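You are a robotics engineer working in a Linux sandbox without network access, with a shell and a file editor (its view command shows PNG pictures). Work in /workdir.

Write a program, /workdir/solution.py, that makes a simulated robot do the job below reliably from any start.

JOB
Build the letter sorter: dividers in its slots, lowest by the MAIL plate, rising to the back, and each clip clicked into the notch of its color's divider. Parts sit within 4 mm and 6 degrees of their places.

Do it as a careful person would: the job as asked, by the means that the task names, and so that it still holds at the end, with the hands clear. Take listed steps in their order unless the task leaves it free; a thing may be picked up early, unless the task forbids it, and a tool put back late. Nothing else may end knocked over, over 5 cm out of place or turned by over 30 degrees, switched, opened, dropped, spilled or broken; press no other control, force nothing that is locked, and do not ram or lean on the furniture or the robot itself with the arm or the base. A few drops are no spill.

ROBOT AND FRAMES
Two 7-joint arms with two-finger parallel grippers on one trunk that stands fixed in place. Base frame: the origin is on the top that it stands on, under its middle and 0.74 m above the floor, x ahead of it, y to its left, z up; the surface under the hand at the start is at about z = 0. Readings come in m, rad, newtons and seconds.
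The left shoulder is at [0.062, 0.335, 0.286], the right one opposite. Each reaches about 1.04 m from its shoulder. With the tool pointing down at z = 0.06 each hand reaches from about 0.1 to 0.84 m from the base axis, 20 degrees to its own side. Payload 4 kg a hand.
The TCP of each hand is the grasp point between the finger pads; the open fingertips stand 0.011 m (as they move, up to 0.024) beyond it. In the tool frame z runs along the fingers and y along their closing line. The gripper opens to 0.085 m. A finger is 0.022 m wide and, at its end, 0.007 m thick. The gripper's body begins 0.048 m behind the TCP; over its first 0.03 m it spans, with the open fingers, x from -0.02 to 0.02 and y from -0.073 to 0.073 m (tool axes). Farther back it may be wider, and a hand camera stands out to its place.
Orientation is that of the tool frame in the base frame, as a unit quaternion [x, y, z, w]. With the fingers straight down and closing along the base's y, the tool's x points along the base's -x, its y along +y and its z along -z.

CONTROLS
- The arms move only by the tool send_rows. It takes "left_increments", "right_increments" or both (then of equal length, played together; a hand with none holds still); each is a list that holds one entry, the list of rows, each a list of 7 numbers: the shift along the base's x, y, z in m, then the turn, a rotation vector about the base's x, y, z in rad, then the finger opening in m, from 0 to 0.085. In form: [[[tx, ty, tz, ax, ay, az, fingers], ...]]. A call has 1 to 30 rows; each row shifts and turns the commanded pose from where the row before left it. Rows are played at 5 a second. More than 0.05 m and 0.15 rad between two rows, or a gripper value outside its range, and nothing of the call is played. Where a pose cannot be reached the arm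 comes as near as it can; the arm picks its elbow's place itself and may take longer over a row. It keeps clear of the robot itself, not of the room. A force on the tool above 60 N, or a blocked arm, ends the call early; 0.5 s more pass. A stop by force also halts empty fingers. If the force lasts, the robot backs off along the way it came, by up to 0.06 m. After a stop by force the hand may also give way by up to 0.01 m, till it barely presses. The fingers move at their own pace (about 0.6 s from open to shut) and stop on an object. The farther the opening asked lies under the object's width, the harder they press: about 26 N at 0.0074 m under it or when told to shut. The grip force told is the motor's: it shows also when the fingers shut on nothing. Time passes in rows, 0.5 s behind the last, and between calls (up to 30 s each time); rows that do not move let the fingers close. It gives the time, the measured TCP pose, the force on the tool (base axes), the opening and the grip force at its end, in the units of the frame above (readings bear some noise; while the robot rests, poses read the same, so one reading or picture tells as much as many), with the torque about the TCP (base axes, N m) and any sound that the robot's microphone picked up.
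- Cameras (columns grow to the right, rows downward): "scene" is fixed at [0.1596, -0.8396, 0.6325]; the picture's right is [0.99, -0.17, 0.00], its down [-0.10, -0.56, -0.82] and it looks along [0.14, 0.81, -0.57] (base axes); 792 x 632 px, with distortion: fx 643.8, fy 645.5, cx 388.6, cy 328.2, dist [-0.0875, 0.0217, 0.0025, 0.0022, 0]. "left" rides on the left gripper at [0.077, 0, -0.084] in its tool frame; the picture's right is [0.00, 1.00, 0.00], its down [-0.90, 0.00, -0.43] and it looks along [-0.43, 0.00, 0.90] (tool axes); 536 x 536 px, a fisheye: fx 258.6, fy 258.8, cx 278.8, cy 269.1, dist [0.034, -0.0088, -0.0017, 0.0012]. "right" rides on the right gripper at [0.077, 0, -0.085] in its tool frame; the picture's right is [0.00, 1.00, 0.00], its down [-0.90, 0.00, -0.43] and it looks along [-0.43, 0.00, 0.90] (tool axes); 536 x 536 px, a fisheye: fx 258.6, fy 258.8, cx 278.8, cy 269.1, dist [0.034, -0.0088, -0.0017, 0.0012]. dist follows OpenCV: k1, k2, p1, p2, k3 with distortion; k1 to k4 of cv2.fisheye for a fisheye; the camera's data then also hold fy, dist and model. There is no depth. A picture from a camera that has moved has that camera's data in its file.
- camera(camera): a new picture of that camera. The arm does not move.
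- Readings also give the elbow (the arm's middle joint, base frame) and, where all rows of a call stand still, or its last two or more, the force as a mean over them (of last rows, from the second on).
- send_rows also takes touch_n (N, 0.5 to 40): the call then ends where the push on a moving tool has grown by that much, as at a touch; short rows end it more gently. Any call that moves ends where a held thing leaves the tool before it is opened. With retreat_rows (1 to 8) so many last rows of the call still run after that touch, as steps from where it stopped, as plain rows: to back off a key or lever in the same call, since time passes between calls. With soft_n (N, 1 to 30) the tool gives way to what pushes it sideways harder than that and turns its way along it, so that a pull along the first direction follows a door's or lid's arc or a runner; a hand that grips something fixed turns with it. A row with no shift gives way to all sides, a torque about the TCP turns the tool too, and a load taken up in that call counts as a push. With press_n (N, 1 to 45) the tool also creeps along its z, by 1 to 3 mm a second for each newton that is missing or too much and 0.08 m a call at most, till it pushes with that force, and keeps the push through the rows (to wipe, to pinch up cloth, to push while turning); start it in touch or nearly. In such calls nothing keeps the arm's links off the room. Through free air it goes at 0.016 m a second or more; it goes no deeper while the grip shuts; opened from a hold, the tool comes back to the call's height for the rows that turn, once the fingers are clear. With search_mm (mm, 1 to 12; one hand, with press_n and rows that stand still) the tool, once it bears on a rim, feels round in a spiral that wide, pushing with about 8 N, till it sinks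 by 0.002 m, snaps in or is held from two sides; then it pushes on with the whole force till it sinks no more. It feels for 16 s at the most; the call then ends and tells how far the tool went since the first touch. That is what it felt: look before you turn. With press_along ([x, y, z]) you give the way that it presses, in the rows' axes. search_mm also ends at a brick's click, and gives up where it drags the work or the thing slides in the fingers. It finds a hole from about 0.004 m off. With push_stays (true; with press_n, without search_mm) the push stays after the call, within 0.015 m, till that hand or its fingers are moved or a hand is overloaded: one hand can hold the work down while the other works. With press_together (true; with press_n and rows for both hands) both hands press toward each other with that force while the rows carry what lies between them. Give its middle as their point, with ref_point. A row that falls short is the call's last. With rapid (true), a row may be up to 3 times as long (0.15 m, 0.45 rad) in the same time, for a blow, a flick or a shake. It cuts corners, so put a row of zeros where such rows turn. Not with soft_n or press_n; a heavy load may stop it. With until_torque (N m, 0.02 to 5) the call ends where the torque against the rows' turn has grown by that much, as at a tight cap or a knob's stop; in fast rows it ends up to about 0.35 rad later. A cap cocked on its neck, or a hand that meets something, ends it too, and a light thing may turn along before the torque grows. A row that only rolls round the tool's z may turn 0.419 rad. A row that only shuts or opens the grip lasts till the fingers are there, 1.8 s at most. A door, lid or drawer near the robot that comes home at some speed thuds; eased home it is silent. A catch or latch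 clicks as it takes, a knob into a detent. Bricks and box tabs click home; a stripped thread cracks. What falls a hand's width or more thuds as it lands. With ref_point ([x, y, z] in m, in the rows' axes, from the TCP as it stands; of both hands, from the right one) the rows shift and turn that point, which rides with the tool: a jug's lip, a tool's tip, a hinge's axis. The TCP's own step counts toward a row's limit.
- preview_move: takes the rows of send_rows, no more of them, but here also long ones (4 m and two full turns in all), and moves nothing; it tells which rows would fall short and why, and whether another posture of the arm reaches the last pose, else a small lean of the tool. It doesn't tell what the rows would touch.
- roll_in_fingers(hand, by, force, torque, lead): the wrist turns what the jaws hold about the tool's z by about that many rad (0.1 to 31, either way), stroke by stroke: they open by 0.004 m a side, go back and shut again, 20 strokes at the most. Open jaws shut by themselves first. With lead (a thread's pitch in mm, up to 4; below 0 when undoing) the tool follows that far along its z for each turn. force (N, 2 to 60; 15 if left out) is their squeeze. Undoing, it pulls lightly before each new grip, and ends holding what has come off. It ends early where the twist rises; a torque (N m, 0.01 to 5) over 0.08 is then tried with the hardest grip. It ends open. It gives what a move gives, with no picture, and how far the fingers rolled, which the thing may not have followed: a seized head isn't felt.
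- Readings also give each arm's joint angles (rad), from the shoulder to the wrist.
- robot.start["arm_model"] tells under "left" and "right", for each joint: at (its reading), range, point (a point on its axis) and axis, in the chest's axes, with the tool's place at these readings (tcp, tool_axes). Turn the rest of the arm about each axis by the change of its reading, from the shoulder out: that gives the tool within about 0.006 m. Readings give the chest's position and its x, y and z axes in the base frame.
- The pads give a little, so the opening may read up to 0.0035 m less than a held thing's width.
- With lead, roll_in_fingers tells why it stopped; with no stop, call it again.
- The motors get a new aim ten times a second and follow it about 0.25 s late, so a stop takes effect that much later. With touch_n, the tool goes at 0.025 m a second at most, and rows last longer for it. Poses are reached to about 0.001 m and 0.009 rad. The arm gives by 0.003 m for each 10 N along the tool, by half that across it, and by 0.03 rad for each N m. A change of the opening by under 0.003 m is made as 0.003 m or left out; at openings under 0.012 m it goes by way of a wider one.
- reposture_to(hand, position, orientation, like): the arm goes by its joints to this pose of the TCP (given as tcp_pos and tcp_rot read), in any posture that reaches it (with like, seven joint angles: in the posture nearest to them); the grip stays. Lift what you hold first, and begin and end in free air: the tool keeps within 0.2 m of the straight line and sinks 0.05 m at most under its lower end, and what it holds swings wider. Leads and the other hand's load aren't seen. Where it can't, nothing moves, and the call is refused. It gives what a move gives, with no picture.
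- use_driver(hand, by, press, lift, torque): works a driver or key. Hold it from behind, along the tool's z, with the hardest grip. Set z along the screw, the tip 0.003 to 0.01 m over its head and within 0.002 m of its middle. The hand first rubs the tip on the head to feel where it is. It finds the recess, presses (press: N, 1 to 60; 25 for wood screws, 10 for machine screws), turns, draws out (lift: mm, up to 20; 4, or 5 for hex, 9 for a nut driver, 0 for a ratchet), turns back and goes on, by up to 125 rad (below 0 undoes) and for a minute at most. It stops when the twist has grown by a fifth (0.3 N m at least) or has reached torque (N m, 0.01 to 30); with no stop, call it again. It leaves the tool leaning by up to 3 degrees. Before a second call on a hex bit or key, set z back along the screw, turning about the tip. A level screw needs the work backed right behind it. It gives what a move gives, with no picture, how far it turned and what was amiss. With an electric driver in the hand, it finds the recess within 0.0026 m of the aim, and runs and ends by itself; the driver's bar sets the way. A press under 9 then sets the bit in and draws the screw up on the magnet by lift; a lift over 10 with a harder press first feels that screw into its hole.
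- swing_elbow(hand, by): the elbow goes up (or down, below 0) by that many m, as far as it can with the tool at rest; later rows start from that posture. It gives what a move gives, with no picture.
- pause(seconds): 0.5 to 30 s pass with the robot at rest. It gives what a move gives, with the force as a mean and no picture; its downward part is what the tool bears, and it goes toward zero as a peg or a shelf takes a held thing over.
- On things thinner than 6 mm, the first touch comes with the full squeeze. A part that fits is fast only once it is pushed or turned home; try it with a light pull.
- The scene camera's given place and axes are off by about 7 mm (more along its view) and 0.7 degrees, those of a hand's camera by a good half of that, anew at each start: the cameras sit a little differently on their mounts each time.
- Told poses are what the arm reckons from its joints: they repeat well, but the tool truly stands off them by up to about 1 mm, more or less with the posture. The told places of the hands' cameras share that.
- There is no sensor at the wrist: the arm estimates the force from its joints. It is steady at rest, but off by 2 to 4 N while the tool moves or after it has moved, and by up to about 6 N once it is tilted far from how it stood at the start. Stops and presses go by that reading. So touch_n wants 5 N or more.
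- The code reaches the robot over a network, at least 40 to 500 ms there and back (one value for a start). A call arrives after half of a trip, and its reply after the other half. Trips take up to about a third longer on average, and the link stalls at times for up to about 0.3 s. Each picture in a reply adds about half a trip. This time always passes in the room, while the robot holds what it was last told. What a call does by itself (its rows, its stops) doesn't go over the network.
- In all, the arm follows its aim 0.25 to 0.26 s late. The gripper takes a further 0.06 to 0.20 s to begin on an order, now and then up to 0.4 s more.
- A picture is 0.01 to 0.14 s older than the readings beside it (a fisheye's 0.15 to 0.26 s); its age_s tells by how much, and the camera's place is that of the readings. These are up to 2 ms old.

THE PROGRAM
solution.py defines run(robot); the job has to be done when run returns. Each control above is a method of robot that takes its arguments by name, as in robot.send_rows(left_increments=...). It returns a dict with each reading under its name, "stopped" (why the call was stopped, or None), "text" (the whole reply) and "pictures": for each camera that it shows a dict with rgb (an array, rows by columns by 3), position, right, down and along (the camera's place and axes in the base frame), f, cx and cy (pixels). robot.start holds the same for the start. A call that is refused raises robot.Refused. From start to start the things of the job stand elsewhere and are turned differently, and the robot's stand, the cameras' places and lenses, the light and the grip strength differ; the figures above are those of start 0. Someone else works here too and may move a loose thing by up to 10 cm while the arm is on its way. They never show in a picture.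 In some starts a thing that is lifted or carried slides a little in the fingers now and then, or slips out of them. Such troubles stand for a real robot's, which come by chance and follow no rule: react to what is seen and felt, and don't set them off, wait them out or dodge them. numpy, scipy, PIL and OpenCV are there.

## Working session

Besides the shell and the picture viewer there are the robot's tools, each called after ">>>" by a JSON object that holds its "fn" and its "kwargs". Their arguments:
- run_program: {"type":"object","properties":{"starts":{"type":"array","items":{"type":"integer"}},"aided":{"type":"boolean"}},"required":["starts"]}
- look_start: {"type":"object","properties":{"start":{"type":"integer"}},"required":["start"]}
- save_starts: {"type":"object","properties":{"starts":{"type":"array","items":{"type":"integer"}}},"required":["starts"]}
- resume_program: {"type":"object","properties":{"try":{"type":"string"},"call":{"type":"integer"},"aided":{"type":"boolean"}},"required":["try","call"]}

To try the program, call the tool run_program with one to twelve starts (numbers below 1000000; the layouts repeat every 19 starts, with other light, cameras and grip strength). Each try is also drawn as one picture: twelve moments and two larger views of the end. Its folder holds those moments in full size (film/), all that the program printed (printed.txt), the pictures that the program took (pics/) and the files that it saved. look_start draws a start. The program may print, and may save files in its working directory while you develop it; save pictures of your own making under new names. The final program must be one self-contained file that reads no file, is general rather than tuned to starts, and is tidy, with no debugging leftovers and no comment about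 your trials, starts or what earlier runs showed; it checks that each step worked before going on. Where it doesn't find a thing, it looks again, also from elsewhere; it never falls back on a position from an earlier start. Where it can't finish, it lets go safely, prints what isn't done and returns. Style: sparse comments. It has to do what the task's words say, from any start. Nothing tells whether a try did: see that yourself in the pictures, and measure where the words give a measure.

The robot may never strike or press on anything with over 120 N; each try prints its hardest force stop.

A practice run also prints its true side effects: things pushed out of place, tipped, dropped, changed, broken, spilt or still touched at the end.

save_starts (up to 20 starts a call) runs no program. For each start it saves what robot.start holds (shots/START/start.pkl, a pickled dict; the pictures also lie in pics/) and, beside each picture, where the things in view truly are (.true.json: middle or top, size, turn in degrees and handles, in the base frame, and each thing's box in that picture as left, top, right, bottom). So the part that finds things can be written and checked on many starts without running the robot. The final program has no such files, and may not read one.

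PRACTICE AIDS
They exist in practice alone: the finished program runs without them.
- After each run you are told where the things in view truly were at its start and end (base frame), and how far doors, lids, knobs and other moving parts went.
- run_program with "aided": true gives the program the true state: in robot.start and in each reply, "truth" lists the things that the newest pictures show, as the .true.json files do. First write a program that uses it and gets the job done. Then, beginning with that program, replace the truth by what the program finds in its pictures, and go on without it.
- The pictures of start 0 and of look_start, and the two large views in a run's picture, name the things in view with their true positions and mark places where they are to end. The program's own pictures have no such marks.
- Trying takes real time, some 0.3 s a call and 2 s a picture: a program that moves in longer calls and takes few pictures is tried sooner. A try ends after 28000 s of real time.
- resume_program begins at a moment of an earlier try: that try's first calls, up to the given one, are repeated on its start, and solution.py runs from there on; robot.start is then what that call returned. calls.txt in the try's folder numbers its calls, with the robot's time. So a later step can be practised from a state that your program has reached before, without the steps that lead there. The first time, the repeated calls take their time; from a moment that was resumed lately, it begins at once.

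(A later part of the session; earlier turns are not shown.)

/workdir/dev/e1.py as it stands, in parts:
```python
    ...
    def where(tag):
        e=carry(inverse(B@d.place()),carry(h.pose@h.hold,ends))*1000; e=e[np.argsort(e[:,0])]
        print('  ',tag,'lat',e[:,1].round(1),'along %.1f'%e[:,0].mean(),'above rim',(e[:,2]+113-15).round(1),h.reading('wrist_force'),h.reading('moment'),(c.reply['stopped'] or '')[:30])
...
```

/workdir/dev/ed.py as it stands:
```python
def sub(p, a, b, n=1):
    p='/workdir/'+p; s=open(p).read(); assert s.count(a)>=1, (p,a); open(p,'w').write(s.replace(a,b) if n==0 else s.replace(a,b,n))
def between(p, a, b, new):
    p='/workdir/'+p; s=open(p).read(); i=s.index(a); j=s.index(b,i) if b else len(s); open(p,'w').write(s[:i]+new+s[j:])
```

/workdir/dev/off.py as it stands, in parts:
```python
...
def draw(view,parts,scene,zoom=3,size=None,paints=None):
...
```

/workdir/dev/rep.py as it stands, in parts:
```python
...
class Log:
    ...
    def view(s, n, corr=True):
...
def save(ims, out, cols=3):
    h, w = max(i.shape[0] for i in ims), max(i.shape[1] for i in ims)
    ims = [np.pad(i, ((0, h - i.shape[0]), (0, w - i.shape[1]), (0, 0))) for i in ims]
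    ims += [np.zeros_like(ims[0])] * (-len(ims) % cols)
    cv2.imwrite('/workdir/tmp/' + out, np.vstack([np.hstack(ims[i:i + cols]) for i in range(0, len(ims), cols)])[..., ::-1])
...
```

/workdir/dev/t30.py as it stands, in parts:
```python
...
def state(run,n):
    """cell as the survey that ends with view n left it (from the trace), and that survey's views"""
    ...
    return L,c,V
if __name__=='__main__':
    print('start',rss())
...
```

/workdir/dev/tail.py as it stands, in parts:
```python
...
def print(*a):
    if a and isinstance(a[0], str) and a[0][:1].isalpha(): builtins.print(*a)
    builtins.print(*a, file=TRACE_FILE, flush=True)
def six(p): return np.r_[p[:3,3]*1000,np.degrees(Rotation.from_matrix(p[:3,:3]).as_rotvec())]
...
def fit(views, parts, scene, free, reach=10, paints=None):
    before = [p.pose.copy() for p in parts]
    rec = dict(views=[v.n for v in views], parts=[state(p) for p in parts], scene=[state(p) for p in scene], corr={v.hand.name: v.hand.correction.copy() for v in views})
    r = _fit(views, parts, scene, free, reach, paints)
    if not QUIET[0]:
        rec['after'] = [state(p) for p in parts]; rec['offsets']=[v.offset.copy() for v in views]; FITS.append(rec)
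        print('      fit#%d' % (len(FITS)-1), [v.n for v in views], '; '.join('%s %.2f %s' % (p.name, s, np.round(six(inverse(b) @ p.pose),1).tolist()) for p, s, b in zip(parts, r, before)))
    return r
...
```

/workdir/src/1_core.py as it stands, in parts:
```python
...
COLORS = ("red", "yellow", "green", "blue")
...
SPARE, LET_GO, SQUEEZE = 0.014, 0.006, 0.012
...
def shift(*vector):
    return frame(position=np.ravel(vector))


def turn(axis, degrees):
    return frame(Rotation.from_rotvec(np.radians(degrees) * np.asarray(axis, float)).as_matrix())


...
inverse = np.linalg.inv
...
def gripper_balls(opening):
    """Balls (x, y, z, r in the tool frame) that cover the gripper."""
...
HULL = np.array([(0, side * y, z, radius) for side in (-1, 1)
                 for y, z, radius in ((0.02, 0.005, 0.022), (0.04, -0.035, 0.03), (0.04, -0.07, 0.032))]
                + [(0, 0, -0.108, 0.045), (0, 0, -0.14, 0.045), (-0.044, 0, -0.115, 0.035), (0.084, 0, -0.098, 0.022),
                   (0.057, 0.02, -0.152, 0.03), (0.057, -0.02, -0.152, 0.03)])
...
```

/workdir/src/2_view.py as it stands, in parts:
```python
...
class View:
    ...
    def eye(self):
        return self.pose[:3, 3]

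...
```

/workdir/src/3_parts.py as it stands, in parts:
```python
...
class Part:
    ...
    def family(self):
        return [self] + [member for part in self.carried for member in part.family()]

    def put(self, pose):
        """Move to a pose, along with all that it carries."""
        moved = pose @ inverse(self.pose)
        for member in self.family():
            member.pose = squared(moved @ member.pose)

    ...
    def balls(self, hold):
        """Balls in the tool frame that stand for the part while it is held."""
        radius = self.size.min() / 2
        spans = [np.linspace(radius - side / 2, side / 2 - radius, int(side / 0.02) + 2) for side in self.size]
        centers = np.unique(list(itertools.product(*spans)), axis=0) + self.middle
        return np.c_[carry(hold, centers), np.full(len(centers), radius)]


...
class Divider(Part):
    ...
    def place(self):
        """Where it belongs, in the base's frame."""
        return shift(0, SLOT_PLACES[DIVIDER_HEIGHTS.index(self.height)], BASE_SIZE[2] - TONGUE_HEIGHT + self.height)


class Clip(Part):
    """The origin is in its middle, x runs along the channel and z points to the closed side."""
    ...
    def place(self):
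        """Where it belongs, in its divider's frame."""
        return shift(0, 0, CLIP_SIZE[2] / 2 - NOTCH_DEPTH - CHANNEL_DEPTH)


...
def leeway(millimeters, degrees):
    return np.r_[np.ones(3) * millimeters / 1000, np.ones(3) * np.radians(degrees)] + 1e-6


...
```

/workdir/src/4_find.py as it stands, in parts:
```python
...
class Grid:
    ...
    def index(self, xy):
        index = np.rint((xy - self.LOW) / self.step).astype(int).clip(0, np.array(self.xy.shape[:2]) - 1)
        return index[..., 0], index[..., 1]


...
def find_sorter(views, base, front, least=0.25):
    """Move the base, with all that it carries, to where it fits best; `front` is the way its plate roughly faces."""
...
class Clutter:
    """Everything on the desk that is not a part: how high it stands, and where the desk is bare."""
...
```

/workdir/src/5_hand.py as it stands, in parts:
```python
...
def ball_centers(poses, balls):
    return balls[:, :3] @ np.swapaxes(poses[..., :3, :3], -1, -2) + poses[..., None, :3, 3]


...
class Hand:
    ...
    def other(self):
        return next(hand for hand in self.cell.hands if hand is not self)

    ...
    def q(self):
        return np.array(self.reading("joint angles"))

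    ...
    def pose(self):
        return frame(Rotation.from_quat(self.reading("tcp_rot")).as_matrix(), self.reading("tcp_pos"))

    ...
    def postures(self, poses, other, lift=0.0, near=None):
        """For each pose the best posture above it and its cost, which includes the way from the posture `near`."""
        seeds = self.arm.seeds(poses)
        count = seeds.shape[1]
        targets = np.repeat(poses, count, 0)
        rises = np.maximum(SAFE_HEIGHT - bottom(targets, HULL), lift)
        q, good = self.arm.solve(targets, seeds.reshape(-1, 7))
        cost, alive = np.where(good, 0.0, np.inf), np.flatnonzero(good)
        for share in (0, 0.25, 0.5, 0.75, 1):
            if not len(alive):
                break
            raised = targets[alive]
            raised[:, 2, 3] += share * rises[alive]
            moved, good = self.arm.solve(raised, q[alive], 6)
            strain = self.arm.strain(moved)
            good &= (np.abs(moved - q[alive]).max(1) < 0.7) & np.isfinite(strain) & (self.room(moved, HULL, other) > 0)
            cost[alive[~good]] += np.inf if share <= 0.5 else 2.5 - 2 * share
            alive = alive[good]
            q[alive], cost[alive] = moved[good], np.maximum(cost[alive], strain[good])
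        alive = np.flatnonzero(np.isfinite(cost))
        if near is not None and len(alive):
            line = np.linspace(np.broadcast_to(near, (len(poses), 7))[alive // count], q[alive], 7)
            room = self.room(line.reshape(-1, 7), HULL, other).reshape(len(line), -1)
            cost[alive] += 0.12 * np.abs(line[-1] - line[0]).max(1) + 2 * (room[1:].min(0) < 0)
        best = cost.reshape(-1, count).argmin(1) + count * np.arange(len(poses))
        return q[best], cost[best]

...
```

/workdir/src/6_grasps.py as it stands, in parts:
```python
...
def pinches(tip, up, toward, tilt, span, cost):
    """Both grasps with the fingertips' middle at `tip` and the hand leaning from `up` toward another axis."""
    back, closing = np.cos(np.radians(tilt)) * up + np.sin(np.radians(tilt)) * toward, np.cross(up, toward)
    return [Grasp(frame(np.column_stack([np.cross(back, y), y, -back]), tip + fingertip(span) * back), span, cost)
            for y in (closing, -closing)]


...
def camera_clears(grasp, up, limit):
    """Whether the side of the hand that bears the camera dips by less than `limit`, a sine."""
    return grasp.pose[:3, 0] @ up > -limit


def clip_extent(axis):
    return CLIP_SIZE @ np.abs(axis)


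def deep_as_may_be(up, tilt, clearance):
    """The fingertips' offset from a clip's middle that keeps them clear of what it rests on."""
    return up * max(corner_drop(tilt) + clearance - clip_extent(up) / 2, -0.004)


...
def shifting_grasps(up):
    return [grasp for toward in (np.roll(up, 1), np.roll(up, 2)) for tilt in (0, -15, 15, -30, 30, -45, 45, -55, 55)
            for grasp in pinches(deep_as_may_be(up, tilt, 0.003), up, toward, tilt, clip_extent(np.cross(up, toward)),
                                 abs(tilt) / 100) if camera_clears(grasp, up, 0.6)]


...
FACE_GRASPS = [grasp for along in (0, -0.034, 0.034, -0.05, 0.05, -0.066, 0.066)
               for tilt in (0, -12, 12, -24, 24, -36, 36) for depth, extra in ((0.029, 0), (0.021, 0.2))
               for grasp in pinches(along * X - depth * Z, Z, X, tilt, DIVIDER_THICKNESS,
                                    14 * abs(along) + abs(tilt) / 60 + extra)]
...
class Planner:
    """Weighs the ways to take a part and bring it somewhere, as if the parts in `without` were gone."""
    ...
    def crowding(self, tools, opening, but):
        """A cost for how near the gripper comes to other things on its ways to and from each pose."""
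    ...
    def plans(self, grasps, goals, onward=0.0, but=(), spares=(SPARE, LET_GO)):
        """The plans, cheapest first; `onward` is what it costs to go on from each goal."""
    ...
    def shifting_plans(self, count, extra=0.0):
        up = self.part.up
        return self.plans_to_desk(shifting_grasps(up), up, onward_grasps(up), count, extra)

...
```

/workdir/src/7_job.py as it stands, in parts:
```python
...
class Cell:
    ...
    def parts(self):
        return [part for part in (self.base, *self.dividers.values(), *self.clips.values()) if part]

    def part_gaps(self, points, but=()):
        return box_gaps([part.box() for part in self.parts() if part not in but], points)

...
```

```bash
cd /workdir && python - <<'EOF'
exec(open('dev/ed.py').read())
sub('src/5_hand.py','''        if near is not None and len(alive):
            line = np.linspace(np.broadcast_to(near, (len(poses), 7))[alive // count], q[alive], 7)
            room = self.room(line.reshape(-1, 7), HULL, other).reshape(len(line), -1)
            cost[alive] += 0.12 * np.abs(line[-1] - line[0]).max(1) + 2 * (room[1:].min(0) < 0)
''','''        if len(alive):
            starts = np.broadcast_to(self.home if near is None else near, (len(poses), 7))[alive // count]
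            line = np.linspace(starts, q[alive], 7)[1:]
            blocked = self.room(line.reshape(-1, 7), HULL, other).reshape(len(line), -1).min(0) < 0
            way = 0 if near is None else 0.12 * np.abs(q[alive] - starts).max(1)
            cost[alive] += way + np.where(blocked, np.inf if near is None else 2, 0)
''')
sub('src/5_hand.py','''        """For each pose the best posture above it and its cost, which includes the way from the posture `near`."""''','''        """For each pose the best posture above it and its cost, which includes the way from the posture `near`.

        Without that one, it has to be reached straight from the parking place."""''')
EOF
for s in 2 3 9; do echo == $s; grep -v "other posture\|settle" runs/025_start$s/trace.txt | awk '/DROP (yellow|green)/{f=1} f' | grep -v "base  \|divider 0.0\|divider 0.113\|plans 0 cpu 0.0" | cut -c1-150 | head -48; done
```

```text
== 2
       DROP yellow clip 0.9370278356973494 [200. 147. 128.]
       SLIP at 833.9 yellow clip tcp [200. 154. 151.] from [ 215. -273.   35.] None []
Looking again: the yellow clip slipped out of the fingers.
   834 back_off 
   940 surveyed cpu 23 views..75 corr [[-0.6, -0.2, -2.5, 0.0, 0.1, 0.4], [-1.4, -3.0, 5.0, -0.2, 0.6, 0.0]]
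        red clip  [170.8 190.7  68.8] yaw -90.4 up [ 0. -0.  1.] []
        yellow clip  [212.4 149.5  33.5] yaw 88.8 up [-0.1   0.98  0.15] []
        green clip  [ 281.6 -295.3    6.8] yaw 115.2 up [0. 1. 0.] []
        blue clip  [ 221.1 -140.1    7.4] yaw 9.5 up [0. 1. 0.] []
   940 mount_clip yellow clip yellow divider
   940 free_clip yellow clip
       plans 66 cpu 0.3 [(1.33, 'right', [0.0, 0.0, 3.0], 0, [0.23, 0.19, 0.11])]
       plans 21 cpu 0.2 [(1.74, 'right', [-34.0, 0.0, 3.0], 0, [0.2, 0.19, 0.09])]
      fit#49 [76] green divider 0.70 [0.0, -5.8, 0.0, -0.0, -0.0, -0.6]
      fit#50 [77] green divider 0.53 [-0.0, 0.5, 0.0, 0.0, -0.0, 0.2]
       shut to 0.0 reads 4.5 [-1.5, -0.6, 1.0]
       grip right 0.0045 28.6 [-1.5, -0.6, 1.0]
      fit#51 [78, 79, 80, 81] yellow clip 0.62 [-0.5, 0.1, 8.3, 0.0, 2.4, 0.0]
      fit#52 [78, 79, 80, 81] yellow clip 0.00 [0.0, 0.0, 0.0, 0.0, 0.0, 0.0]
      fit#53 [78, 79, 80, 81] yellow clip 0.54 [-1.4, 2.1, 0.1, -0.0, 0.0, 0.3]
      fit#54 [78, 79, 80, 81] yellow clip 0.31 [1.6, 3.3, 0.1, 0.0, -0.0, 5.1]
      fit#55 [78, 79, 80, 81] yellow clip 0.65 [-1.8, 0.3, 0.5, 0.0, -4.5, -0.0]
      fit#56 [78, 79, 80, 81] yellow clip 0.36 [1.0, 0.0, 7.5, -0.0, -5.2, 0.0]
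      fit#57 [78, 79, 80, 81] yellow clip 0.53 [-3.0, 0.3, -0.1, 0.0, 0.0, -1.7]
      fit#58 [78, 79, 80, 81] yellow clip 0.28 [3.0, -10.7, 0.1, -0.0, 0.0, 4.0]
      fit#59 [78, 79, 80, 81] yellow clip 0.54 [5.7, -3.3, -0.2, 8.4, 1.7, -0.6]
      fit#60 [78, 79, 80, 81] yellow clip 0.56 [3.1, 2.3, -5.8, -3.5, 6.0, 0.5]
      fit#61 [78, 79, 80, 81] yellow clip 0.40 [-6.8, -0.5, -7.1, -4.4, -3.4, -1.4]
      fit#62 [78, 79, 80, 81] yellow clip 0.62 [5.8, -2.2, -1.5, 21.7, -0.6, 2.1]
      fit#63 [78, 79, 80, 81] yellow clip 0.65 [-4.5, 3.0, -4.2, 2.1, 2.3, 4.0]
      fit#64 [78, 79, 80, 81] yellow clip 0.52 [5.3, 2.7, 4.0, -8.3, 2.2, -7.0]
      fit#65 [78, 79, 80, 81] yellow clip 0.68 [-4.9, 1.4, -2.5, -1.0, -17.3, -2.9]
      fit#66 [78, 79, 80, 81] yellow clip 0.65 [4.6, -1.1, -4.3, 4.4, 29.2, -5.3]
      fit#67 [78, 79, 80, 81] yellow clip 0.67 [5.1, -1.1, -1.0, 15.5, 6.6, 4.8]
      fit#68 [78, 79, 80, 81] yellow clip 0.63 [2.8, 3.0, -2.5, 9.9, 21.2, -3.2]
      fit#69 [78, 79, 80, 81] yellow clip 0.67 [4.6, -1.1, -0.9, -9.0, 2.5, 2.3]
      fit#70 [78, 79, 80, 81] yellow clip 0.56 [0.1, 1.8, -1.4, 12.1, -13.5, -14.0]
Looking again: no hand can reach the yellow clip.
  1031 back_off 
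  1031 set_down right
       low way True z [145. 255. 440.] n 74
       feel 20.2 of 45.0 off [-0.4, 2.9, 15.0] 
  1143 surveyed cpu 41 views..92 corr [[-0.6, -0.2, -2.5, 0.0, 0.1, 0.4], [-1.4, -3.0, 5.0, -0.2, 0.6, 0.0]]
        red clip  [171.3 190.4  68.9] yaw -90.4 up [-0.  0.  1.] []
        green clip  [ 281.1 -295.3    6.9] yaw 114.2 up [ 0.  1. -0.] []
        blue clip  [ 221.  -140.1    7.5] yaw 9.1 up [0. 1. 0.] []
  1143 seat_divider green divider
       plans 11 cpu 0.3 [(1.66, 'right', [0.0, 0.0, 3.0], 31, [0.23, 0.19, 0.11])]
== 3
       DROP green clip 0.8590456944243499 [287. -39. 154.]
       SLIP at 1211.7 green clip tcp [284. -23. 177.] from [ 332. -328.   35.] None []
Looking again: the green clip slipped out of the fingers.
  1212 back_off 
  1299 surveyed cpu 14 views..110 corr [[-2.2, -0.6, -7.0, -0.6, 0.3, -0.2], [0.9, -4.2, -11.8, -0.1, 0.7, 0.1]]
        red clip  [219.9  40.3  69.3] yaw -89.9 up [-0.    0.01  1.  ] []
        yellow clip  [247.9  40.3  85.5] yaw 90.1 up [ 0.   -0.01  1.  ] []
        green clip  [291.5 -34.6  34.2] yaw 87.6 up [-0.  0.  1.] []
        blue clip  [ 207.5 -286.7   13.4] yaw 114.1 up [-0. -0.  1.] []
  1299 seat_divider blue divider
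       plans 390 cpu 1.8 [(0.15, 'left', [0.0, 0.0, -5.0], 1, [0.3, 0.04, 0.12])]
      fit#66 [111] blue divider 0.79 [-0.0, -1.4, 0.0, 0.0, -0.0, -0.0]
      fit#67 [112] blue divider 0.80 [0.0, 0.9, 0.0, 0.0, -0.0, -0.4]
       shut to 0.0 reads 4.1 [-3.5, -1.2, -1.6]
       grip left 0.0041 22.1 [-3.5, -1.2, -1.6]
  1339 insert left blue divider
       low way True z [174. 184. 229.] n 11
       no look right [0.46 0.   0.19]
       no look right [ 0.47 -0.06  0.2 ]
      fit#68 [113, 114] base 0.84 [0.3, 0.5, -0.7, 0.0, -0.0, 0.1]; red divider 0.84 [-0.3, -0.5, -0.7, -0.0, 0.0, 0.1]; yellow divider 0.59 [-0.3, -0
      fit#69 [113, 114] base 0.84 [0.2, -0.1, -0.4, -0.0, -0.0, -0.0]; red divider 0.85 [-0.3, -0.1, -0.4, 0.0, 0.0, -0.1]; yellow divider 0.60 [-0.0,
      fit#70 [113, 114] blue divider 0.83 [-0.2, 0.0, -1.0, -0.0, 0.2, 0.0]
       held [-0.9, -0.0, -3.3, 180.0, 0.0, 1.1] corr [1.9, -4.21, -11.77, -0.12, 0.47, 0.02]
      fit#71 [113, 114] base 0.84 [-0.2, 0.0, -0.3, -0.0, -0.0, -0.0]; red divider 0.82 [0.2, -0.0, -0.3, 0.0, 0.0, -0.0]; yellow divider 0.59 [0.2, -
      fit#72 [113, 114] base 0.85 [0.1, -0.0, -0.1, -0.0, -0.0, 0.0]; red divider 0.83 [-0.3, 0.0, -0.1, 0.0, 0.0, -0.1]; yellow divider 0.61 [0.0, -0
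       feel 17.5 of 23.0 off [-0.2, -0.2, -0.2] snap
      fit#73 [115, 116] blue divider 0.83 [-0.2, -0.0, -0.6, -0.0, 0.0, -0.0]
       in slot True
  1367 back_off 
  1452 surveyed cpu 12 views..127 corr [[-2.2, -0.6, -7.0, -0.6, 0.3, -0.2], [1.9, -4.2, -11.8, -0.1, 0.5, 0.0]]
        red clip  [219.9  40.1  68.7] yaw -89.9 up [0. 0. 1.] []
        yellow clip  [247.9  40.1  84.8] yaw 90.0 up [-0. -0.  1.] []
        green clip  [292.2 -34.7  34.6] yaw 85.5 up [-0.  0.  1.] []
        blue clip  [ 207.4 -286.9   12.4] yaw 114.8 up [-0.  0.  1.] []
  1452 mount_clip green clip green divider
  1452 free_clip green clip
       plans 12 cpu 0.9 [(0.46, 'left', [0.0, -6.0, 18.0], 15, [0.16, -0.11, 0.01])]
       plans 392 cpu 1.3 [(0.42, 'left', [0.0, 0.0, 3.0], 0, [0.3, 0.04, 0.12])]
       plans 80 cpu 0.4 [(1.8, 'left', [34.0, 0.0, 3.0], 0, [0.28, 0.04, 0.11])]
      fit#74 [128] blue divider 0.87 [-0.0, -0.2, 0.0, -0.0, 0.0, 0.0]
      fit#75 [129] blue divider 0.80 [0.2, -0.2, 0.0, -0.0, -0.0, -0.1]
       shut to 0.0 reads 4.1 [0.4, 0.5, -1.8]
       grip left 0.0041 22.1 [0.4, 0.5, -1.8]
      fit#76 [130, 131, 132, 133] green clip 0.26 [-3.9, -0.0, -1.2, -0.0, -2.2, 0.0]
      fit#77 [130, 131, 132, 133] green clip 0.57 [1.6, 1.3, 0.0, 0.0, 0.0, -3.8]
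      fit#78 [130, 131, 132, 133] green clip 0.71 [-0.7, 0.1, 4.1, -0.0, -14.0, -0.0]
      fit#79 [130, 131, 132, 133] green clip 0.93 [-1.6, 1.2, 0.5, 0.0, 0.0, -3.8]
       plans 0 cpu 0.1 []
== 9
       DROP yellow clip 0.8626210478935705 [257.  12. 133.]
       SLIP at 796.0 yellow clip tcp [256.  35. 156.] from [ 287. -262.   36.] None ['heard: thud']
Looking again: the yellow clip slipped out of the fingers.
   796 back_off 
   876 surveyed cpu 14 views..84 corr [[0.5, 1.9, -0.6, 0.2, 0.5, -0.3], [-3.3, -0.2, -1.9, 0.0, 0.4, 0.4]]
        red clip  [219.2  90.3  68.9] yaw 89.4 up [0. 0. 1.] []
        yellow clip  [259.6  11.8  34.9] yaw 93.4 up [-0.  0.  1.] []
        green clip  [ 249.9 -326.7    6.5] yaw 169.2 up [ 0. -1. -0.] []
        blue clip  [ 224.7 -270.5   12.4] yaw 80.2 up [-0.  0.  1.] []
   876 mount_clip yellow clip yellow divider
   876 free_clip yellow clip
       plans 4 cpu 0.4 [(1.05, 'left', [0.0, 6.0, 18.0], 15, [0.16, -0.15, 0.01])]
       plans 74 cpu 0.4 [(1.77, 'right', [-34.0, 0.0, 3.0], 0, [0.25, 0.09, 0.09])]
       plans 90 cpu 0.4 [(1.32, 'left', [0.0, 0.0, 3.0], 0, [0.28, 0.09, 0.11])]
      fit#47 [85] yellow divider 0.81 [0.0, -0.7, 0.0, 0.0, 0.0, -0.0]
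      fit#48 [86] yellow divider 0.82 [0.1, 0.3, -0.0, -0.0, 0.0, -0.0]
       shut to 0.0 reads 3.9 [-0.3, -1.0, 0.7]
       grip left 0.0039 32.2 [-0.3, -1.0, 0.7]
      fit#49 [87, 88, 89, 90] yellow clip 0.27 [3.2, -0.0, 3.5, 0.0, 0.9, -0.0]
      fit#50 [87, 88, 89, 90] yellow clip 0.23 [-1.2, 0.0, 5.1, 0.0, -2.1, 0.0]
      fit#51 [87, 88, 89, 90] yellow clip 0.52 [1.3, -2.9, 0.1, -0.0, 0.0, 1.5]
      fit#52 [87, 88, 89, 90] yellow clip 0.12 [-10.8, -14.7, 0.1, 0.0, 0.0, 1.8]
      fit#53 [87, 88, 89, 90] yellow clip 0.55 [0.6, 0.1, 0.2, 0.0, 1.4, 0.0]
      fit#54 [87, 88, 89, 90] yellow clip 0.19 [-0.5, 0.1, 6.4, -0.0, -2.3, 0.0]
      fit#55 [87, 88, 89, 90] yellow clip 0.90 [-1.4, -0.8, 0.3, -0.0, -0.0, 2.1]
      fit#56 [87, 88, 89, 90] yellow clip 0.24 [-3.2, -16.2, 0.1, 0.0, 0.0, 2.7]
Looking again: no hand can reach the yellow clip.
   958 back_off 
   958 set_down left
       low way True z [140. 235. 380.] n 55
       feel 34.7 of 45.0 off [-0.2, 0.6, 0.0] snap
  1078 surveyed cpu 15 views..101 corr [[0.5, 1.9, -0.6, 0.2, 0.5, -0.3], [-3.3, -0.2, -1.9, 0.0, 0.4, 0.4]]
        red clip  [219.3  91.3  68.6] yaw 89.4 up [-0. -0.  1.] []
        yellow clip  [259.9  12.2  35. ] yaw 92.4 up [-0.  0.  1.] []
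        green clip  [ 250.  -326.6    6.4] yaw 169.3 up [ 0. -1. -0.] []
        blue clip  [ 224.8 -270.3   12.2] yaw 80.1 up [-0.  0.  1.] []
  1078 mount_clip yellow clip yellow divider
  1078 free_clip yellow clip
       plans 4 cpu 0.4 [(1.07, 'left', [0.0, 6.0, 18.0], 15, [0.16, -0.16, 0.01])]
       plans 62 cpu 0.4 [(2.06, 'right', [-34.0, 0.0, 3.0], 0, [0.25, 0.09, 0.09])]
       plans 90 cpu 0.4 [(1.78, 'right', [0.0, 0.0, 3.0], 0, [0.28, 0.09, 0.11])]
      fit#57 [102] yellow divider 0.85 [0.0, 1.1, 0.0, -0.0, -0.0, -0.3]
      fit#58 [103] yellow divider 0.80 [-0.0, -0.8, 0.0, -0.0, 0.0, 0.2]
       shut to 0.0 reads 3.9 [-0.5, 1.0, 0.4]
       grip left 0.0039 32.6 [-0.5, 1.0, 0.4]
      fit#59 [104, 105, 106, 107] yellow clip 0.29 [-3.2, -0.1, -1.1, -0.0, -2.4, 0.0]
      fit#60 [104, 105, 106, 107] yellow clip 0.42 [4.4, 0.1, -2.9, 0.0, 6.2, -0.0]
      fit#61 [104, 105, 106, 107] yellow clip 0.57 [-0.0, -0.4, 0.1, -0.0, -0.0, 1.4]
```

```bash
cd /workdir && grep -A9 "surveyed" runs/025_start7/trace.txt | grep "surveyed\|base\|yellow" | tail -8 | cut -c1-170; grep -A9 "surveyed" runs/025_start9/trace.txt | grep "surveyed\|base\|yellow" | tail -8 | cut -c1-170;  grep -A9 "surveyed" runs/025_start3/trace.txt | grep "surveyed\|base\|blue div" | cut -c1-170; cd dev; cat > t43.py <<'EOF'
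exec(open('t30.py').read().split("if __name__")[0])
import sys
for run,n in (('025_start3',110),('025_start3',127)):
    L,c,V=state(run,n); base=c.base
    for col in COLORS:
        d=c.dividers[col]
        if d not in base.carried: base.carried.append(d)
    find_sorter(V,base,c.front)
    views=sorted(V, key=lambda view: np.linalg.norm((view.eye - base.pose[:3, 3])[:2]))
    fit(views[:6], base.family(), base.family(), {view: leeway(1, 0.15) for view in views[:6]}, 4)
    ims=[]
    for d in base.carried:
        out=[]
        for k,room in ((2,leeway(.3,.2)),(2,leeway(2,2)),(6,leeway(.3,.2)),(6,leeway(2,2))):
            seat=d.seat(base); d.put(seat); s=fit(views[:k],[d],base.family(),{d:room},6)[0]; out.append((round(float(s),2),np.round(six(inverse(seat)@d.pose),1).tolist()))
        d.put(seat); print(run,n,d.name,out)
    if n==110: save([np.ascontiguousarray(draw(v,[c.dividers['blue']],base.family(),3,700)) for v in views[:2]],'a.png',2)
EOF
python t43.py
```

```text
  1326 surveyed cpu 14 views..120 corr [[-5.0, -1.6, 6.1, -0.2, 0.6, 0.1], [-0.3, 2.8, 7.0, 0.2, 0.2, -0.4]]
        base  [212.5 190.3   0.1] yaw -90.0 up [-0.    0.01  1.  ] ['red divider', 'green divider', 'blue divider', 'yellow divider']
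        yellow divider 0.081 [197.9 190.3  90.7] yaw -90.2 up [-0.01 -0.    1.  ] []
        yellow clip  [204.5 118.5  29.4] yaw -44.8 up [ 0.99 -0.12  0.12] []
  1514 surveyed cpu 15 views..137 corr [[-5.0, -1.6, 6.1, -0.2, 0.6, 0.1], [-0.3, 2.8, 7.0, 0.2, 0.2, -0.4]]
        base  [212.2 190.4   0.4] yaw -90.0 up [-0.  0.  1.] ['red divider', 'yellow divider', 'blue divider', 'green divider']
        yellow divider 0.081 [197.7 190.4  90.3] yaw -90.1 up [-0.  0.  1.] []
        yellow clip  [207.1 123.8  34.4] yaw 89.1 up [0. 0. 1.] []
  1277 surveyed cpu 13 views..118 corr [[0.5, 1.9, -0.6, 0.2, 0.5, -0.3], [-3.3, -0.2, -1.9, 0.0, 0.4, 0.4]]
        base  [261.5  90.2   0.2] yaw -90.6 up [0. 0. 1.] ['red divider', 'green divider', 'blue divider', 'yellow divider']
        yellow divider 0.081 [247.3  90.7  90.2] yaw -90.6 up [-0.  0.  1.] []
        yellow clip  [260.2  11.8  34.7] yaw 93.4 up [-0.  0.  1.] []
  1468 surveyed cpu 14 views..135 corr [[0.5, 1.9, -0.6, 0.2, 0.5, -0.3], [-3.3, -0.2, -1.9, 0.0, 0.4, 0.4]]
        base  [261.4  90.2   0.1] yaw -90.6 up [ 0. -0.  1.] ['red divider', 'green divider', 'blue divider', 'yellow divider']
        yellow divider 0.081 [247.4  88.3  93.6] yaw -90.5 up [-0.03 -0.    1.  ] []
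        yellow clip  [259.9  11.9  34.7] yaw 93.5 up [-0.  0.  1.] []
   148 surveyed cpu 33 views..16 corr [[0.1, -0.6, -7.1, -0.6, -0.2, -0.1], [2.8, -4.2, -11.8, -0.1, 0.3, -0.1]]
        base  [261.8  40.4   0.4] yaw -89.9 up [-0. -0.  1.] []
        blue divider 0.113 [ 340.5 -173.4  118.6] yaw 92.4 up [-0. -0.  1.] []
   473 surveyed cpu 13 views..51 corr [[-2.2, -0.6, -7.0, -0.6, 0.3, -0.2], [1.1, -4.2, -11.8, -0.1, 0.6, 0.0]]
        base  [262.1  40.    0.5] yaw -90.0 up [-0.  0.  1.] ['red divider', 'yellow divider', 'green divider', 'blue divider']
        blue divider 0.113 [303.5  39.9 122.6] yaw 90.0 up [ 0. -0.  1.] []
   714 surveyed cpu 14 views..68 corr [[-2.2, -0.6, -7.0, -0.6, 0.3, -0.2], [1.1, -4.2, -11.8, -0.1, 0.6, 0.0]]
        base  [261.9  40.4   0.7] yaw -90.0 up [-0.  0.  1.] ['red divider', 'yellow divider', 'green divider', 'blue divider']
        blue divider 0.113 [303.4  40.2 122.7] yaw 90.0 up [ 0. -0.  1.] []
  1068 surveyed cpu 12 views..92 corr [[-2.2, -0.6, -7.0, -0.6, 0.3, -0.2], [0.8, -4.2, -11.8, -0.1, 0.7, 0.1]]
        base  [261.8  39.8   0.5] yaw -90.0 up [-0.  0.  1.] ['red divider', 'yellow divider', 'green divider', 'blue divider']
        blue divider 0.113 [303.4  39.2 122.6] yaw 90.1 up [ 0. -0.  1.] []
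  1299 surveyed cpu 14 views..110 corr [[-2.2, -0.6, -7.0, -0.6, 0.3, -0.2], [0.9, -4.2, -11.8, -0.1, 0.7, 0.1]]
        base  [262.2  40.3   1.1] yaw -90.0 up [-0.    0.01  1.  ] ['red divider', 'yellow divider', 'green divider']
        blue divider 0.113 [308.4  39.8 122.8] yaw 90.2 up [0.01 0.01 1.  ] []
  1452 surveyed cpu 12 views..127 corr [[-2.2, -0.6, -7.0, -0.6, 0.3, -0.2], [1.9, -4.2, -11.8, -0.1, 0.5, 0.0]]
        base  [262.   40.2   0.3] yaw -89.9 up [0. 0. 1.] ['red divider', 'yellow divider', 'green divider', 'blue divider']
        blue divider 0.113 [303.7  40.3 122.4] yaw 90.1 up [-0. -0.  1.] []
  1641 surveyed cpu 12 views..144 corr [[-2.2, -0.6, -7.0, -0.6, 0.3, -0.2], [1.9, -4.2, -11.8, -0.1, 0.5, 0.0]]
        base  [261.9  39.8   0.4] yaw -90.0 up [-0.  0.  1.] ['red divider', 'yellow divider', 'green divider', 'blue divider']
        blue divider 0.113 [303.8  40.5 123.7] yaw -89.9 up [0.   0.01 1.  ] []
  1847 surveyed cpu 35 views..161 corr [[-2.2, -0.6, -7.0, -0.6, 0.3, -0.2], [1.9, -4.2, -11.8, -0.1, 0.5, 0.0]]
        base  [261.9  40.5   0.2] yaw -90.0 up [ 0. -0.  1.] ['red divider', 'yellow divider', 'green divider']
        blue divider 0.113 [268.5  40.5 126.9] yaw 90.0 up [-0.   -0.32  0.95] []
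  2004 surveyed cpu 11 views..178 corr [[-1.5, -0.6, -7.1, -0.6, 0.2, -0.0], [1.9, -4.2, -11.8, -0.1, 0.5, 0.0]]
        base  [262.   40.    0.3] yaw -90.1 up [-0.  0.  1.] ['red divider', 'yellow divider', 'green divider', 'blue divider']
        blue divider 0.113 [303.9  39.5 122.3] yaw 89.8 up [ 0. -0.  1.] []
  2199 surveyed cpu 12 views..195 corr [[-1.5, -0.6, -7.1, -0.6, 0.2, -0.0], [1.9, -4.2, -11.8, -0.1, 0.5, 0.0]]
        base  [262.4  40.3   0.4] yaw -90.0 up [0. 0. 1.] ['red divider', 'yellow divider', 'green divider', 'blue divider']
        blue divider 0.113 [304.   40.2 122.8] yaw -90.1 up [0. 0. 1.] []
  2390 surveyed cpu 11 views..212 corr [[-1.5, -0.6, -7.1, -0.6, 0.2, -0.0], [1.9, -4.2, -11.8, -0.1, 0.5, 0.0]]
        base  [262.1  40.3   0.6] yaw -90.0 up [-0.  0.  1.] ['red divider', 'yellow divider', 'green divider', 'blue divider']
        blue divider 0.113 [303.9  40.7 122.8] yaw -90.0 up [0. 0. 1.] []
  2573 surveyed cpu 16 views..229 corr [[-1.5, -0.6, -7.1, -0.6, 0.2, -0.0], [1.9, -4.2, -11.8, -0.1, 0.5, 0.0]]
        base  [262.3  40.2   0.3] yaw -90.0 up [-0.  0.  1.] ['red divider', 'yellow divider', 'green divider', 'blue divider']
        blue divider 0.113 [303.7  40.9 123.1] yaw -90.3 up [0.   0.01 1.  ] []
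  2787 surveyed cpu 16 views..246 corr [[-1.5, -0.6, -7.1, -0.6, 0.2, -0.0], [1.9, -4.2, -11.8, -0.1, 0.5, 0.0]]
        base  [262.3  40.5   0.5] yaw -90.0 up [-0.  0.  1.] ['red divider', 'yellow divider', 'green divider', 'blue divider']
        blue divider 0.113 [304.   40.5 122.6] yaw -90.0 up [-0.  0.  1.] []
025_start3 110 red divider [(0.9, [-0.0, -0.1, 0.0, 0.0, 0.0, 0.1]), (0.89, [-0.0, -0.2, 0.1, 0.4, 0.0, 0.2]), (0.81, [-0.0, -0.1, -0.0, 0.0, 0.0, 0.1]), (0.8, [0.0, -0.2, -0.6, 0.4, 0.3, 0.1])]
025_start3 110 yellow divider [(0.87, [0.0, -0.1, 0.0, 0.0, -0.0, 0.1]), (0.9, [0.1, -0.3, 0.2, 0.3, -0.1, 0.2]), (0.73, [0.0, 0.0, -0.0, 0.0, -0.0, 0.1]), (0.72, [-0.1, -0.1, -0.3, 0.3, -0.5, 0.2])]
025_start3 110 green divider [(0.7, [0.0, 0.2, -0.1, 0.0, -0.0, 0.0]), (0.7, [0.2, 0.4, -0.1, -0.1, -0.2, 0.1]), (0.82, [0.1, 0.3, -0.0, 0.0, -0.0, 0.0]), (0.82, [0.2, 0.6, 0.5, -0.2, -0.1, 0.0])]
025_start3 110 blue divider [(0.15, [0.0, -0.0, 0.0, -0.0, -0.0, 0.0]), (0.9, [-0.3, -4.1, 1.7, 0.8, 0.2, -0.0]), (0.57, [-0.0, -2.2, 0.9, -0.3, 0.0, 0.0]), (0.93, [-0.6, -5.3, -0.7, 2.9, -0.3, 0.2])]
025_start3 127 red divider [(0.74, [-0.0, -0.1, -0.0, -0.0, -0.0, 0.0]), (0.73, [-0.2, -0.1, -0.0, -0.2, 0.0, 0.1]), (0.65, [-0.0, -0.1, -0.0, -0.0, 0.0, 0.0]), (0.66, [-0.1, -0.2, -0.4, -0.0, 0.0, 0.1])]
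025_start3 127 yellow divider [(0.88, [0.0, 0.0, 0.0, 0.0, 0.0, -0.0]), (0.89, [-0.1, -0.1, 0.2, 0.3, -0.0, -0.1]), (0.83, [-0.0, -0.0, 0.0, 0.0, 0.0, 0.0]), (0.84, [-0.1, -0.0, 0.2, 0.1, 0.1, 0.0])]
025_start3 127 green divider [(0.94, [0.0, 0.0, 0.0, 0.1, -0.0, -0.0]), (0.85, [-0.0, 0.1, 0.0, -6.0, -0.1, -0.0]), (0.75, [0.0, 0.1, 0.0, 0.1, -0.0, -0.0]), (0.79, [0.2, 0.2, 0.5, 0.1, 0.1, -0.0])]
025_start3 127 blue divider [(0.77, [0.0, 0.1, -0.0, 0.0, 0.0, 0.0]), (0.77, [0.0, 0.1, -0.1, 0.1, -0.1, 0.1]), (0.88, [0.0, 0.0, -0.1, 0.1, -0.0, 0.1]), (0.88, [-0.0, -0.0, -0.2, 0.2, -0.0, 0.1])]
```

```bash
cd /workdir && python - <<'EOF'
exec(open('dev/ed.py').read())
between('src/6_grasps.py','def shifting_grasps(up):','def ear_grasps','''def shifting_grasps(up):
    """Ways to take a clip without turning it; in a tight spot it is taken less deep and off its middle."""
    places = [(tilt, 0, 0) for tilt in (0, -15, 15, -30, 30, -45, 45, -55, 55)]
    places += [(tilt, np.copysign(0.006, tilt), 0.004 * (clip_extent(up) > 0.02)) for tilt in (-8, 8, -16, 16, -26, 26)]
    return [grasp for toward in (np.roll(up, 1), np.roll(up, 2)) for tilt, aside, higher in places
            for grasp in pinches(deep_as_may_be(up, tilt, 0.003) + aside * toward + higher * up, up, toward, tilt,
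                                 clip_extent(np.cross(up, toward)), abs(tilt) / 100 + 60 * abs(aside))
            if camera_clears(grasp, up, 0.6)]


''')
EOF
cd dev; cat > t44.py <<'EOF'
exec(open('t30.py').read().split("if __name__")[0])
import sys
rng=np.random.default_rng(1)
RESTS={'stand':(np.eye(4),0.0125),'upside':(turn(X,180),0.0125),'end':(turn(Y,90),0.02),'lie':(turn(X,90),0.007)}
for run,n in (('025_start7',86),('025_start9',84),('025_start3',127)):
    L,c,V=state(run,n); c.clutter=Clutter(V,c.parts()); base=c.base
    for gap in range(3):
      for rest,(R,z) in RESTS.items():
        col=COLORS[min(3,gap+1)]
        for d in base.carried:
            d.carried=[]
            if COLORS.index(d.color)<COLORS.index(col):
                k=Clip(d.color,d.pose); k.put(k.seat(d)); d.carried=[k]; c.clips[d.color]=k
            elif d.color!=col and c.clips[d.color].pose[2,3]>0.02: c.clips[d.color]=None if False else Clip(d.color,shift(0.6,0.6,0))
        along,across=rng.uniform(-0.07,0.07),rng.choice([-0.005,0,0.005])*(rest!='lie')
        clip=Clip(col,base.pose@shift(along,-0.028+0.028*gap+across,0.024+z)@R); c.clips[col]=clip
        out=[]
        for d in sorted(base.carried, key=lambda other: abs((inverse(other.pose) @ clip.pose)[1, 3]))[:2]:
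            rescues=Planner(c,clip,d.family()).shifting_plans(5); lifts=Planner(c,d,d.carried).plans(FACE_GRASPS,d.pose[None])
            for h in c.hands:
                r=[p.cost for p in rescues if p.hand is h]; l=[p.cost for p in lifts if p.hand is not h]
                out.append('%s/%s r%d %.1f l%.1f'%(d.color[0],h.name[0],len(r),min(r,default=99),min(l,default=99)))
        print(run,gap,rest,'%.0f %.0f'%(along*1000,across*1000),out,flush=True)
EOF
time python t44.py
```

```text
025_start7 0 stand 2 5 ['y/r r0 99.0 l2.9', 'y/l r0 99.0 l1.7', 'r/r r3 1.3 l3.1', 'r/l r0 99.0 l1.3']
025_start7 0 upside -50 5 ['y/r r0 99.0 l2.9', 'y/l r0 99.0 l1.7', 'r/r r0 99.0 l3.1', 'r/l r0 99.0 l1.3']
025_start7 0 end 63 -5 ['r/r r7 0.6 l3.2', 'r/l r0 99.0 l1.3', 'y/r r4 1.5 l2.9', 'y/l r6 1.6 l1.7']
025_start7 0 lie -11 -0 ['y/r r2 1.6 l2.9', 'y/l r0 99.0 l1.7', 'r/r r8 1.1 l3.1', 'r/l r0 99.0 l1.3']
025_start7 1 stand 46 -5 ['y/r r0 99.0 l2.9', 'y/l r0 99.0 l1.7', 'g/r r0 99.0 l2.6', 'g/l r0 99.0 l1.8']
025_start7 1 upside 7 0 ['g/r r2 1.4 l2.6', 'g/l r2 2.0 l1.8', 'y/r r6 1.1 l2.9', 'y/l r0 99.0 l1.7']
025_start7 1 end -66 5 ['g/r r0 99.0 l2.6', 'g/l r0 99.0 l1.8', 'y/r r0 99.0 l2.9', 'y/l r0 99.0 l1.7']
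025_start7 1 lie 5 0 ['g/r r0 99.0 l2.6', 'g/l r0 99.0 l1.8', 'y/r r4 1.2 l2.9', 'y/l r0 99.0 l1.7']
025_start7 2 stand -24 0 ['b/r r6 1.1 l1.1', 'b/l r6 1.0 l0.9', 'g/r r2 1.3 l2.6', 'g/l r0 99.0 l1.8']
025_start7 2 upside -28 5 ['b/r r12 0.8 l1.1', 'b/l r12 0.9 l0.9', 'g/r r0 99.0 l2.6', 'g/l r0 99.0 l1.8']
025_start7 2 end -7 5 ['b/r r10 1.0 l1.1', 'b/l r12 0.6 l0.9', 'g/r r0 99.0 l2.6', 'g/l r0 99.0 l1.8']
025_start7 2 lie -14 -0 ['b/r r6 1.3 l1.1', 'b/l r6 1.2 l0.9', 'g/r r0 99.0 l2.6', 'g/l r0 99.0 l1.8']
025_start9 0 stand -42 0 ['y/r r2 1.4 l1.8', 'y/l r2 1.4 l1.8', 'r/r r9 0.7 l1.5', 'r/l r0 99.0 l1.3']
025_start9 0 upside 35 -5 ['r/r r6 0.5 l1.5', 'r/l r6 0.8 l1.3', 'y/r r0 99.0 l1.8', 'y/l r0 99.0 l1.8']
025_start9 0 end -31 0 ['y/r r2 1.3 l1.8', 'y/l r2 1.3 l1.8', 'r/r r8 0.8 l1.5', 'r/l r2 1.7 l1.3']
025_start9 0 lie 67 0 ['r/r r6 1.0 l1.5', 'r/l r6 1.2 l1.3', 'y/r r2 1.5 l1.8', 'y/l r2 1.2 l1.8']
025_start9 1 stand 65 -5 ['y/r r4 1.2 l1.8', 'y/l r4 1.2 l1.8', 'g/r r0 99.0 l1.8', 'g/l r2 1.7 l1.8']
025_start9 1 upside 6 5 ['g/r r0 99.0 l1.8', 'g/l r0 99.0 l1.8', 'y/r r2 1.4 l1.8', 'y/l r2 1.6 l1.8']
025_start9 1 end -31 5 ['g/r r0 99.0 l1.8', 'g/l r0 99.0 l1.8', 'y/r r2 1.4 l1.8', 'y/l r0 99.0 l1.8']
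025_start9 1 lie 66 -0 ['y/r r4 1.1 l1.8', 'y/l r6 1.1 l1.8', 'g/r r0 99.0 l1.8', 'g/l r2 1.6 l1.8']
025_start9 2 stand 2 -5 ['g/r r2 1.4 l1.8', 'g/l r2 1.6 l1.8', 'b/r r6 1.1 l0.9', 'b/l r6 1.1 l0.9']
025_start9 2 upside 17 -5 ['g/r r0 99.0 l1.8', 'g/l r0 99.0 l1.8', 'b/r r0 99.0 l0.9', 'b/l r0 99.0 l0.9']
025_start9 2 end 39 0 ['g/r r2 1.4 l1.8', 'g/l r2 1.3 l1.8', 'b/r r6 1.2 l0.9', 'b/l r6 1.2 l0.9']
025_start9 2 lie 58 0 ['g/r r2 1.6 l1.8', 'g/l r3 1.6 l1.8', 'b/r r12 1.1 l0.9', 'b/l r13 1.0 l0.9']
025_start3 0 stand -64 5 ['y/r r0 99.0 l1.8', 'y/l r0 99.0 l1.8', 'r/r r3 1.2 l1.4', 'r/l r0 99.0 l1.4']
025_start3 0 upside -6 0 ['y/r r2 1.5 l1.8', 'y/l r2 1.1 l1.8', 'r/r r6 0.8 l1.4', 'r/l r6 0.8 l1.4']
025_start3 0 end -61 0 ['y/r r4 0.9 l1.8', 'y/l r4 0.8 l1.8', 'r/r r8 0.6 l1.4', 'r/l r5 1.4 l1.4']
025_start3 0 lie 49 0 ['y/r r0 99.0 l1.8', 'y/l r0 99.0 l1.8', 'r/r r6 1.1 l1.4', 'r/l r6 1.1 l1.4']
025_start3 1 stand 13 5 ['g/r r0 99.0 l1.8', 'g/l r0 99.0 l1.8', 'y/r r2 1.4 l1.8', 'y/l r2 1.4 l1.8']
025_start3 1 upside 48 -5 ['y/r r0 99.0 l1.8', 'y/l r0 99.0 l1.8', 'g/r r0 99.0 l1.8', 'g/l r0 99.0 l1.8']
025_start3 1 end 1 5 ['g/r r0 99.0 l1.8', 'g/l r0 99.0 l1.8', 'y/r r2 1.3 l1.8', 'y/l r2 1.3 l1.8']
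025_start3 1 lie 35 0 ['g/r r0 99.0 l1.8', 'g/l r0 99.0 l1.8', 'y/r r4 1.4 l1.8', 'y/l r4 1.3 l1.8']
025_start3 2 stand -49 0 ['b/r r6 1.0 l0.9', 'b/l r6 1.0 l0.9', 'g/r r2 1.3 l1.8', 'g/l r2 1.5 l1.8']
025_start3 2 upside 26 5 ['b/r r12 0.9 l0.9', 'b/l r12 0.6 l0.9', 'g/r r0 99.0 l1.8', 'g/l r0 99.0 l1.8']
025_start3 2 end 40 5 ['b/r r12 0.6 l0.9', 'b/l r12 0.7 l0.9', 'g/r r0 99.0 l1.8', 'g/l r0 99.0 l1.8']
025_start3 2 lie 42 -0 ['b/r r6 1.4 l0.9', 'b/l r6 1.3 l0.9', 'g/r r0 99.0 l1.8', 'g/l r0 99.0 l1.8']
real	2m29.739s
user	2m27.418s
sys	0m0.527s
```

```bash
cd /workdir/dev; cat > t45.py <<'EOF'
exec(open('t30.py').read().split("if __name__")[0])
L,c,V=state('025_start9',84); c.clutter=Clutter(V,c.parts()); base=c.base
clip=Clip('blue',base.pose@shift(0.017,0.028-0.005,0.0365)@turn(X,180)); c.clips['blue']=clip
d=c.dividers['blue']; print(d.pose[:3,3],c.dividers['green'].pose[:3,3],clip.pose[:3,3])
P=Planner(c,clip,[d])
for g in shifting_grasps(clip.up)[::2]:
    tool=clip.pose@g.pose; balls=gripper_balls(g.span+LET_GO); cen=ball_centers(tool,balls)
    gaps=c.part_gaps(cen,P.ignored)-balls[:,3]; k=gaps.argmin()
    print(g.span,'back',-tool[:3,2],'gap %.1f'%(gaps.min()*1000),balls[k]*1000,'clutter %.1f'%((c.clutter.gaps(cen)-balls[:,3]).min()*1000),P.crowding(tool[None],g.span+LET_GO,()))
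EOF
python t45.py
```

```text
[0.3  0.09 0.12] [0.28 0.09 0.11] [0.28 0.07 0.04]
0.014 back [ 0. -0.  1.] gap -8.3 [  8.    35.7  -26.68   7.5 ] clutter 89.8 [inf]
0.014 back [-0.   -0.26  0.97] gap -8.3 [  8.    35.7  -26.68   7.5 ] clutter 85.3 [inf]
0.014 back [0.   0.26 0.97] gap -8.2 [  8.    35.7  -26.68   7.5 ] clutter 91.4 [inf]
0.014 back [-0.01 -0.5   0.87] gap -8.3 [  8.    35.7  -26.68   7.5 ] clutter 54.5 [inf]
0.014 back [0.01 0.5  0.87] gap -8.2 [  8.    35.7  -26.68   7.5 ] clutter 93.3 [inf]
0.014 back [-0.01 -0.71  0.71] gap -12.3 [  0. -18. -78.  21.] clutter 52.8 [inf]
0.014 back [-0.01 -0.82  0.57] gap -8.3 [ -8.   -35.7  -26.68   7.5 ] clutter 31.7 [inf]
0.014 back [-0.   -0.14  0.99] gap -8.3 [  8.    35.7  -26.68   7.5 ] clutter 84.1 [inf]
0.014 back [0.   0.14 0.99] gap -8.2 [  8.    35.7  -26.68   7.5 ] clutter 97.3 [inf]
0.014 back [-0.   -0.28  0.96] gap -8.3 [  8.    35.7  -26.68   7.5 ] clutter 82.0 [inf]
0.014 back [0.   0.28 0.96] gap -8.2 [  8.    35.7  -26.68   7.5 ] clutter 98.2 [inf]
0.014 back [-0.01 -0.44  0.9 ] gap -8.3 [  8.    35.7  -26.68   7.5 ] clutter 67.7 [inf]
0.014 back [0.01 0.44 0.9 ] gap -8.2 [  8.    35.7  -26.68   7.5 ] clutter 99.5 [inf]
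0.04 back [ 0. -0.  1.] gap -8.8 [  8.   -48.7  -29.23   7.5 ] clutter 68.3 [inf]
0.04 back [-0.26  0.    0.97] gap -8.8 [  0.    30.   -12.23   7.  ] clutter 68.2 [inf]
0.04 back [ 0.26 -0.    0.97] gap -3.5 [  8.   -26.5   18.27   3.6 ] clutter 68.1 [inf]
0.04 back [-0.5   0.01  0.87] gap -8.8 [  7.    51.86 -40.86   7.5 ] clutter 67.7 [inf]
0.04 back [ 0.5  -0.01  0.87] gap -1.6 [  8.   -26.5   18.27   3.6 ] clutter 65.9 [inf]
0.04 back [-0.71  0.01  0.71] gap -9.6 [-12.   -21.85 -50.36   7.5 ] clutter 66.6 [inf]
0.04 back [-0.82  0.01  0.57] gap -12.8 [-12.   -21.85 -50.36   7.5 ] clutter 63.9 [inf]
0.04 back [-0.14  0.    0.99] gap -8.7 [ -7.   -51.86 -40.86   7.5 ] clutter 69.8 [inf]
0.04 back [ 0.14 -0.    0.99] gap -0.4 [ 12.   -30.7  -22.73   7.5 ] clutter 69.7 [inf]
0.04 back [-0.28  0.    0.96] gap -7.8 [-12.   -30.7  -22.73   7.5 ] clutter 69.7 [inf]
0.04 back [ 0.28 -0.    0.96] gap 2.6 [  8.   -26.5   18.27   3.6 ] clutter 69.5 [0.64]
0.04 back [-0.44  0.01  0.9 ] gap -9.3 [ 12.   -30.7  -22.73   7.5 ] clutter 69.5 [inf]
0.04 back [ 0.44 -0.01  0.9 ] gap 3.8 [  8.   -26.5   18.27   3.6 ] clutter 69.0 [0.5]
```

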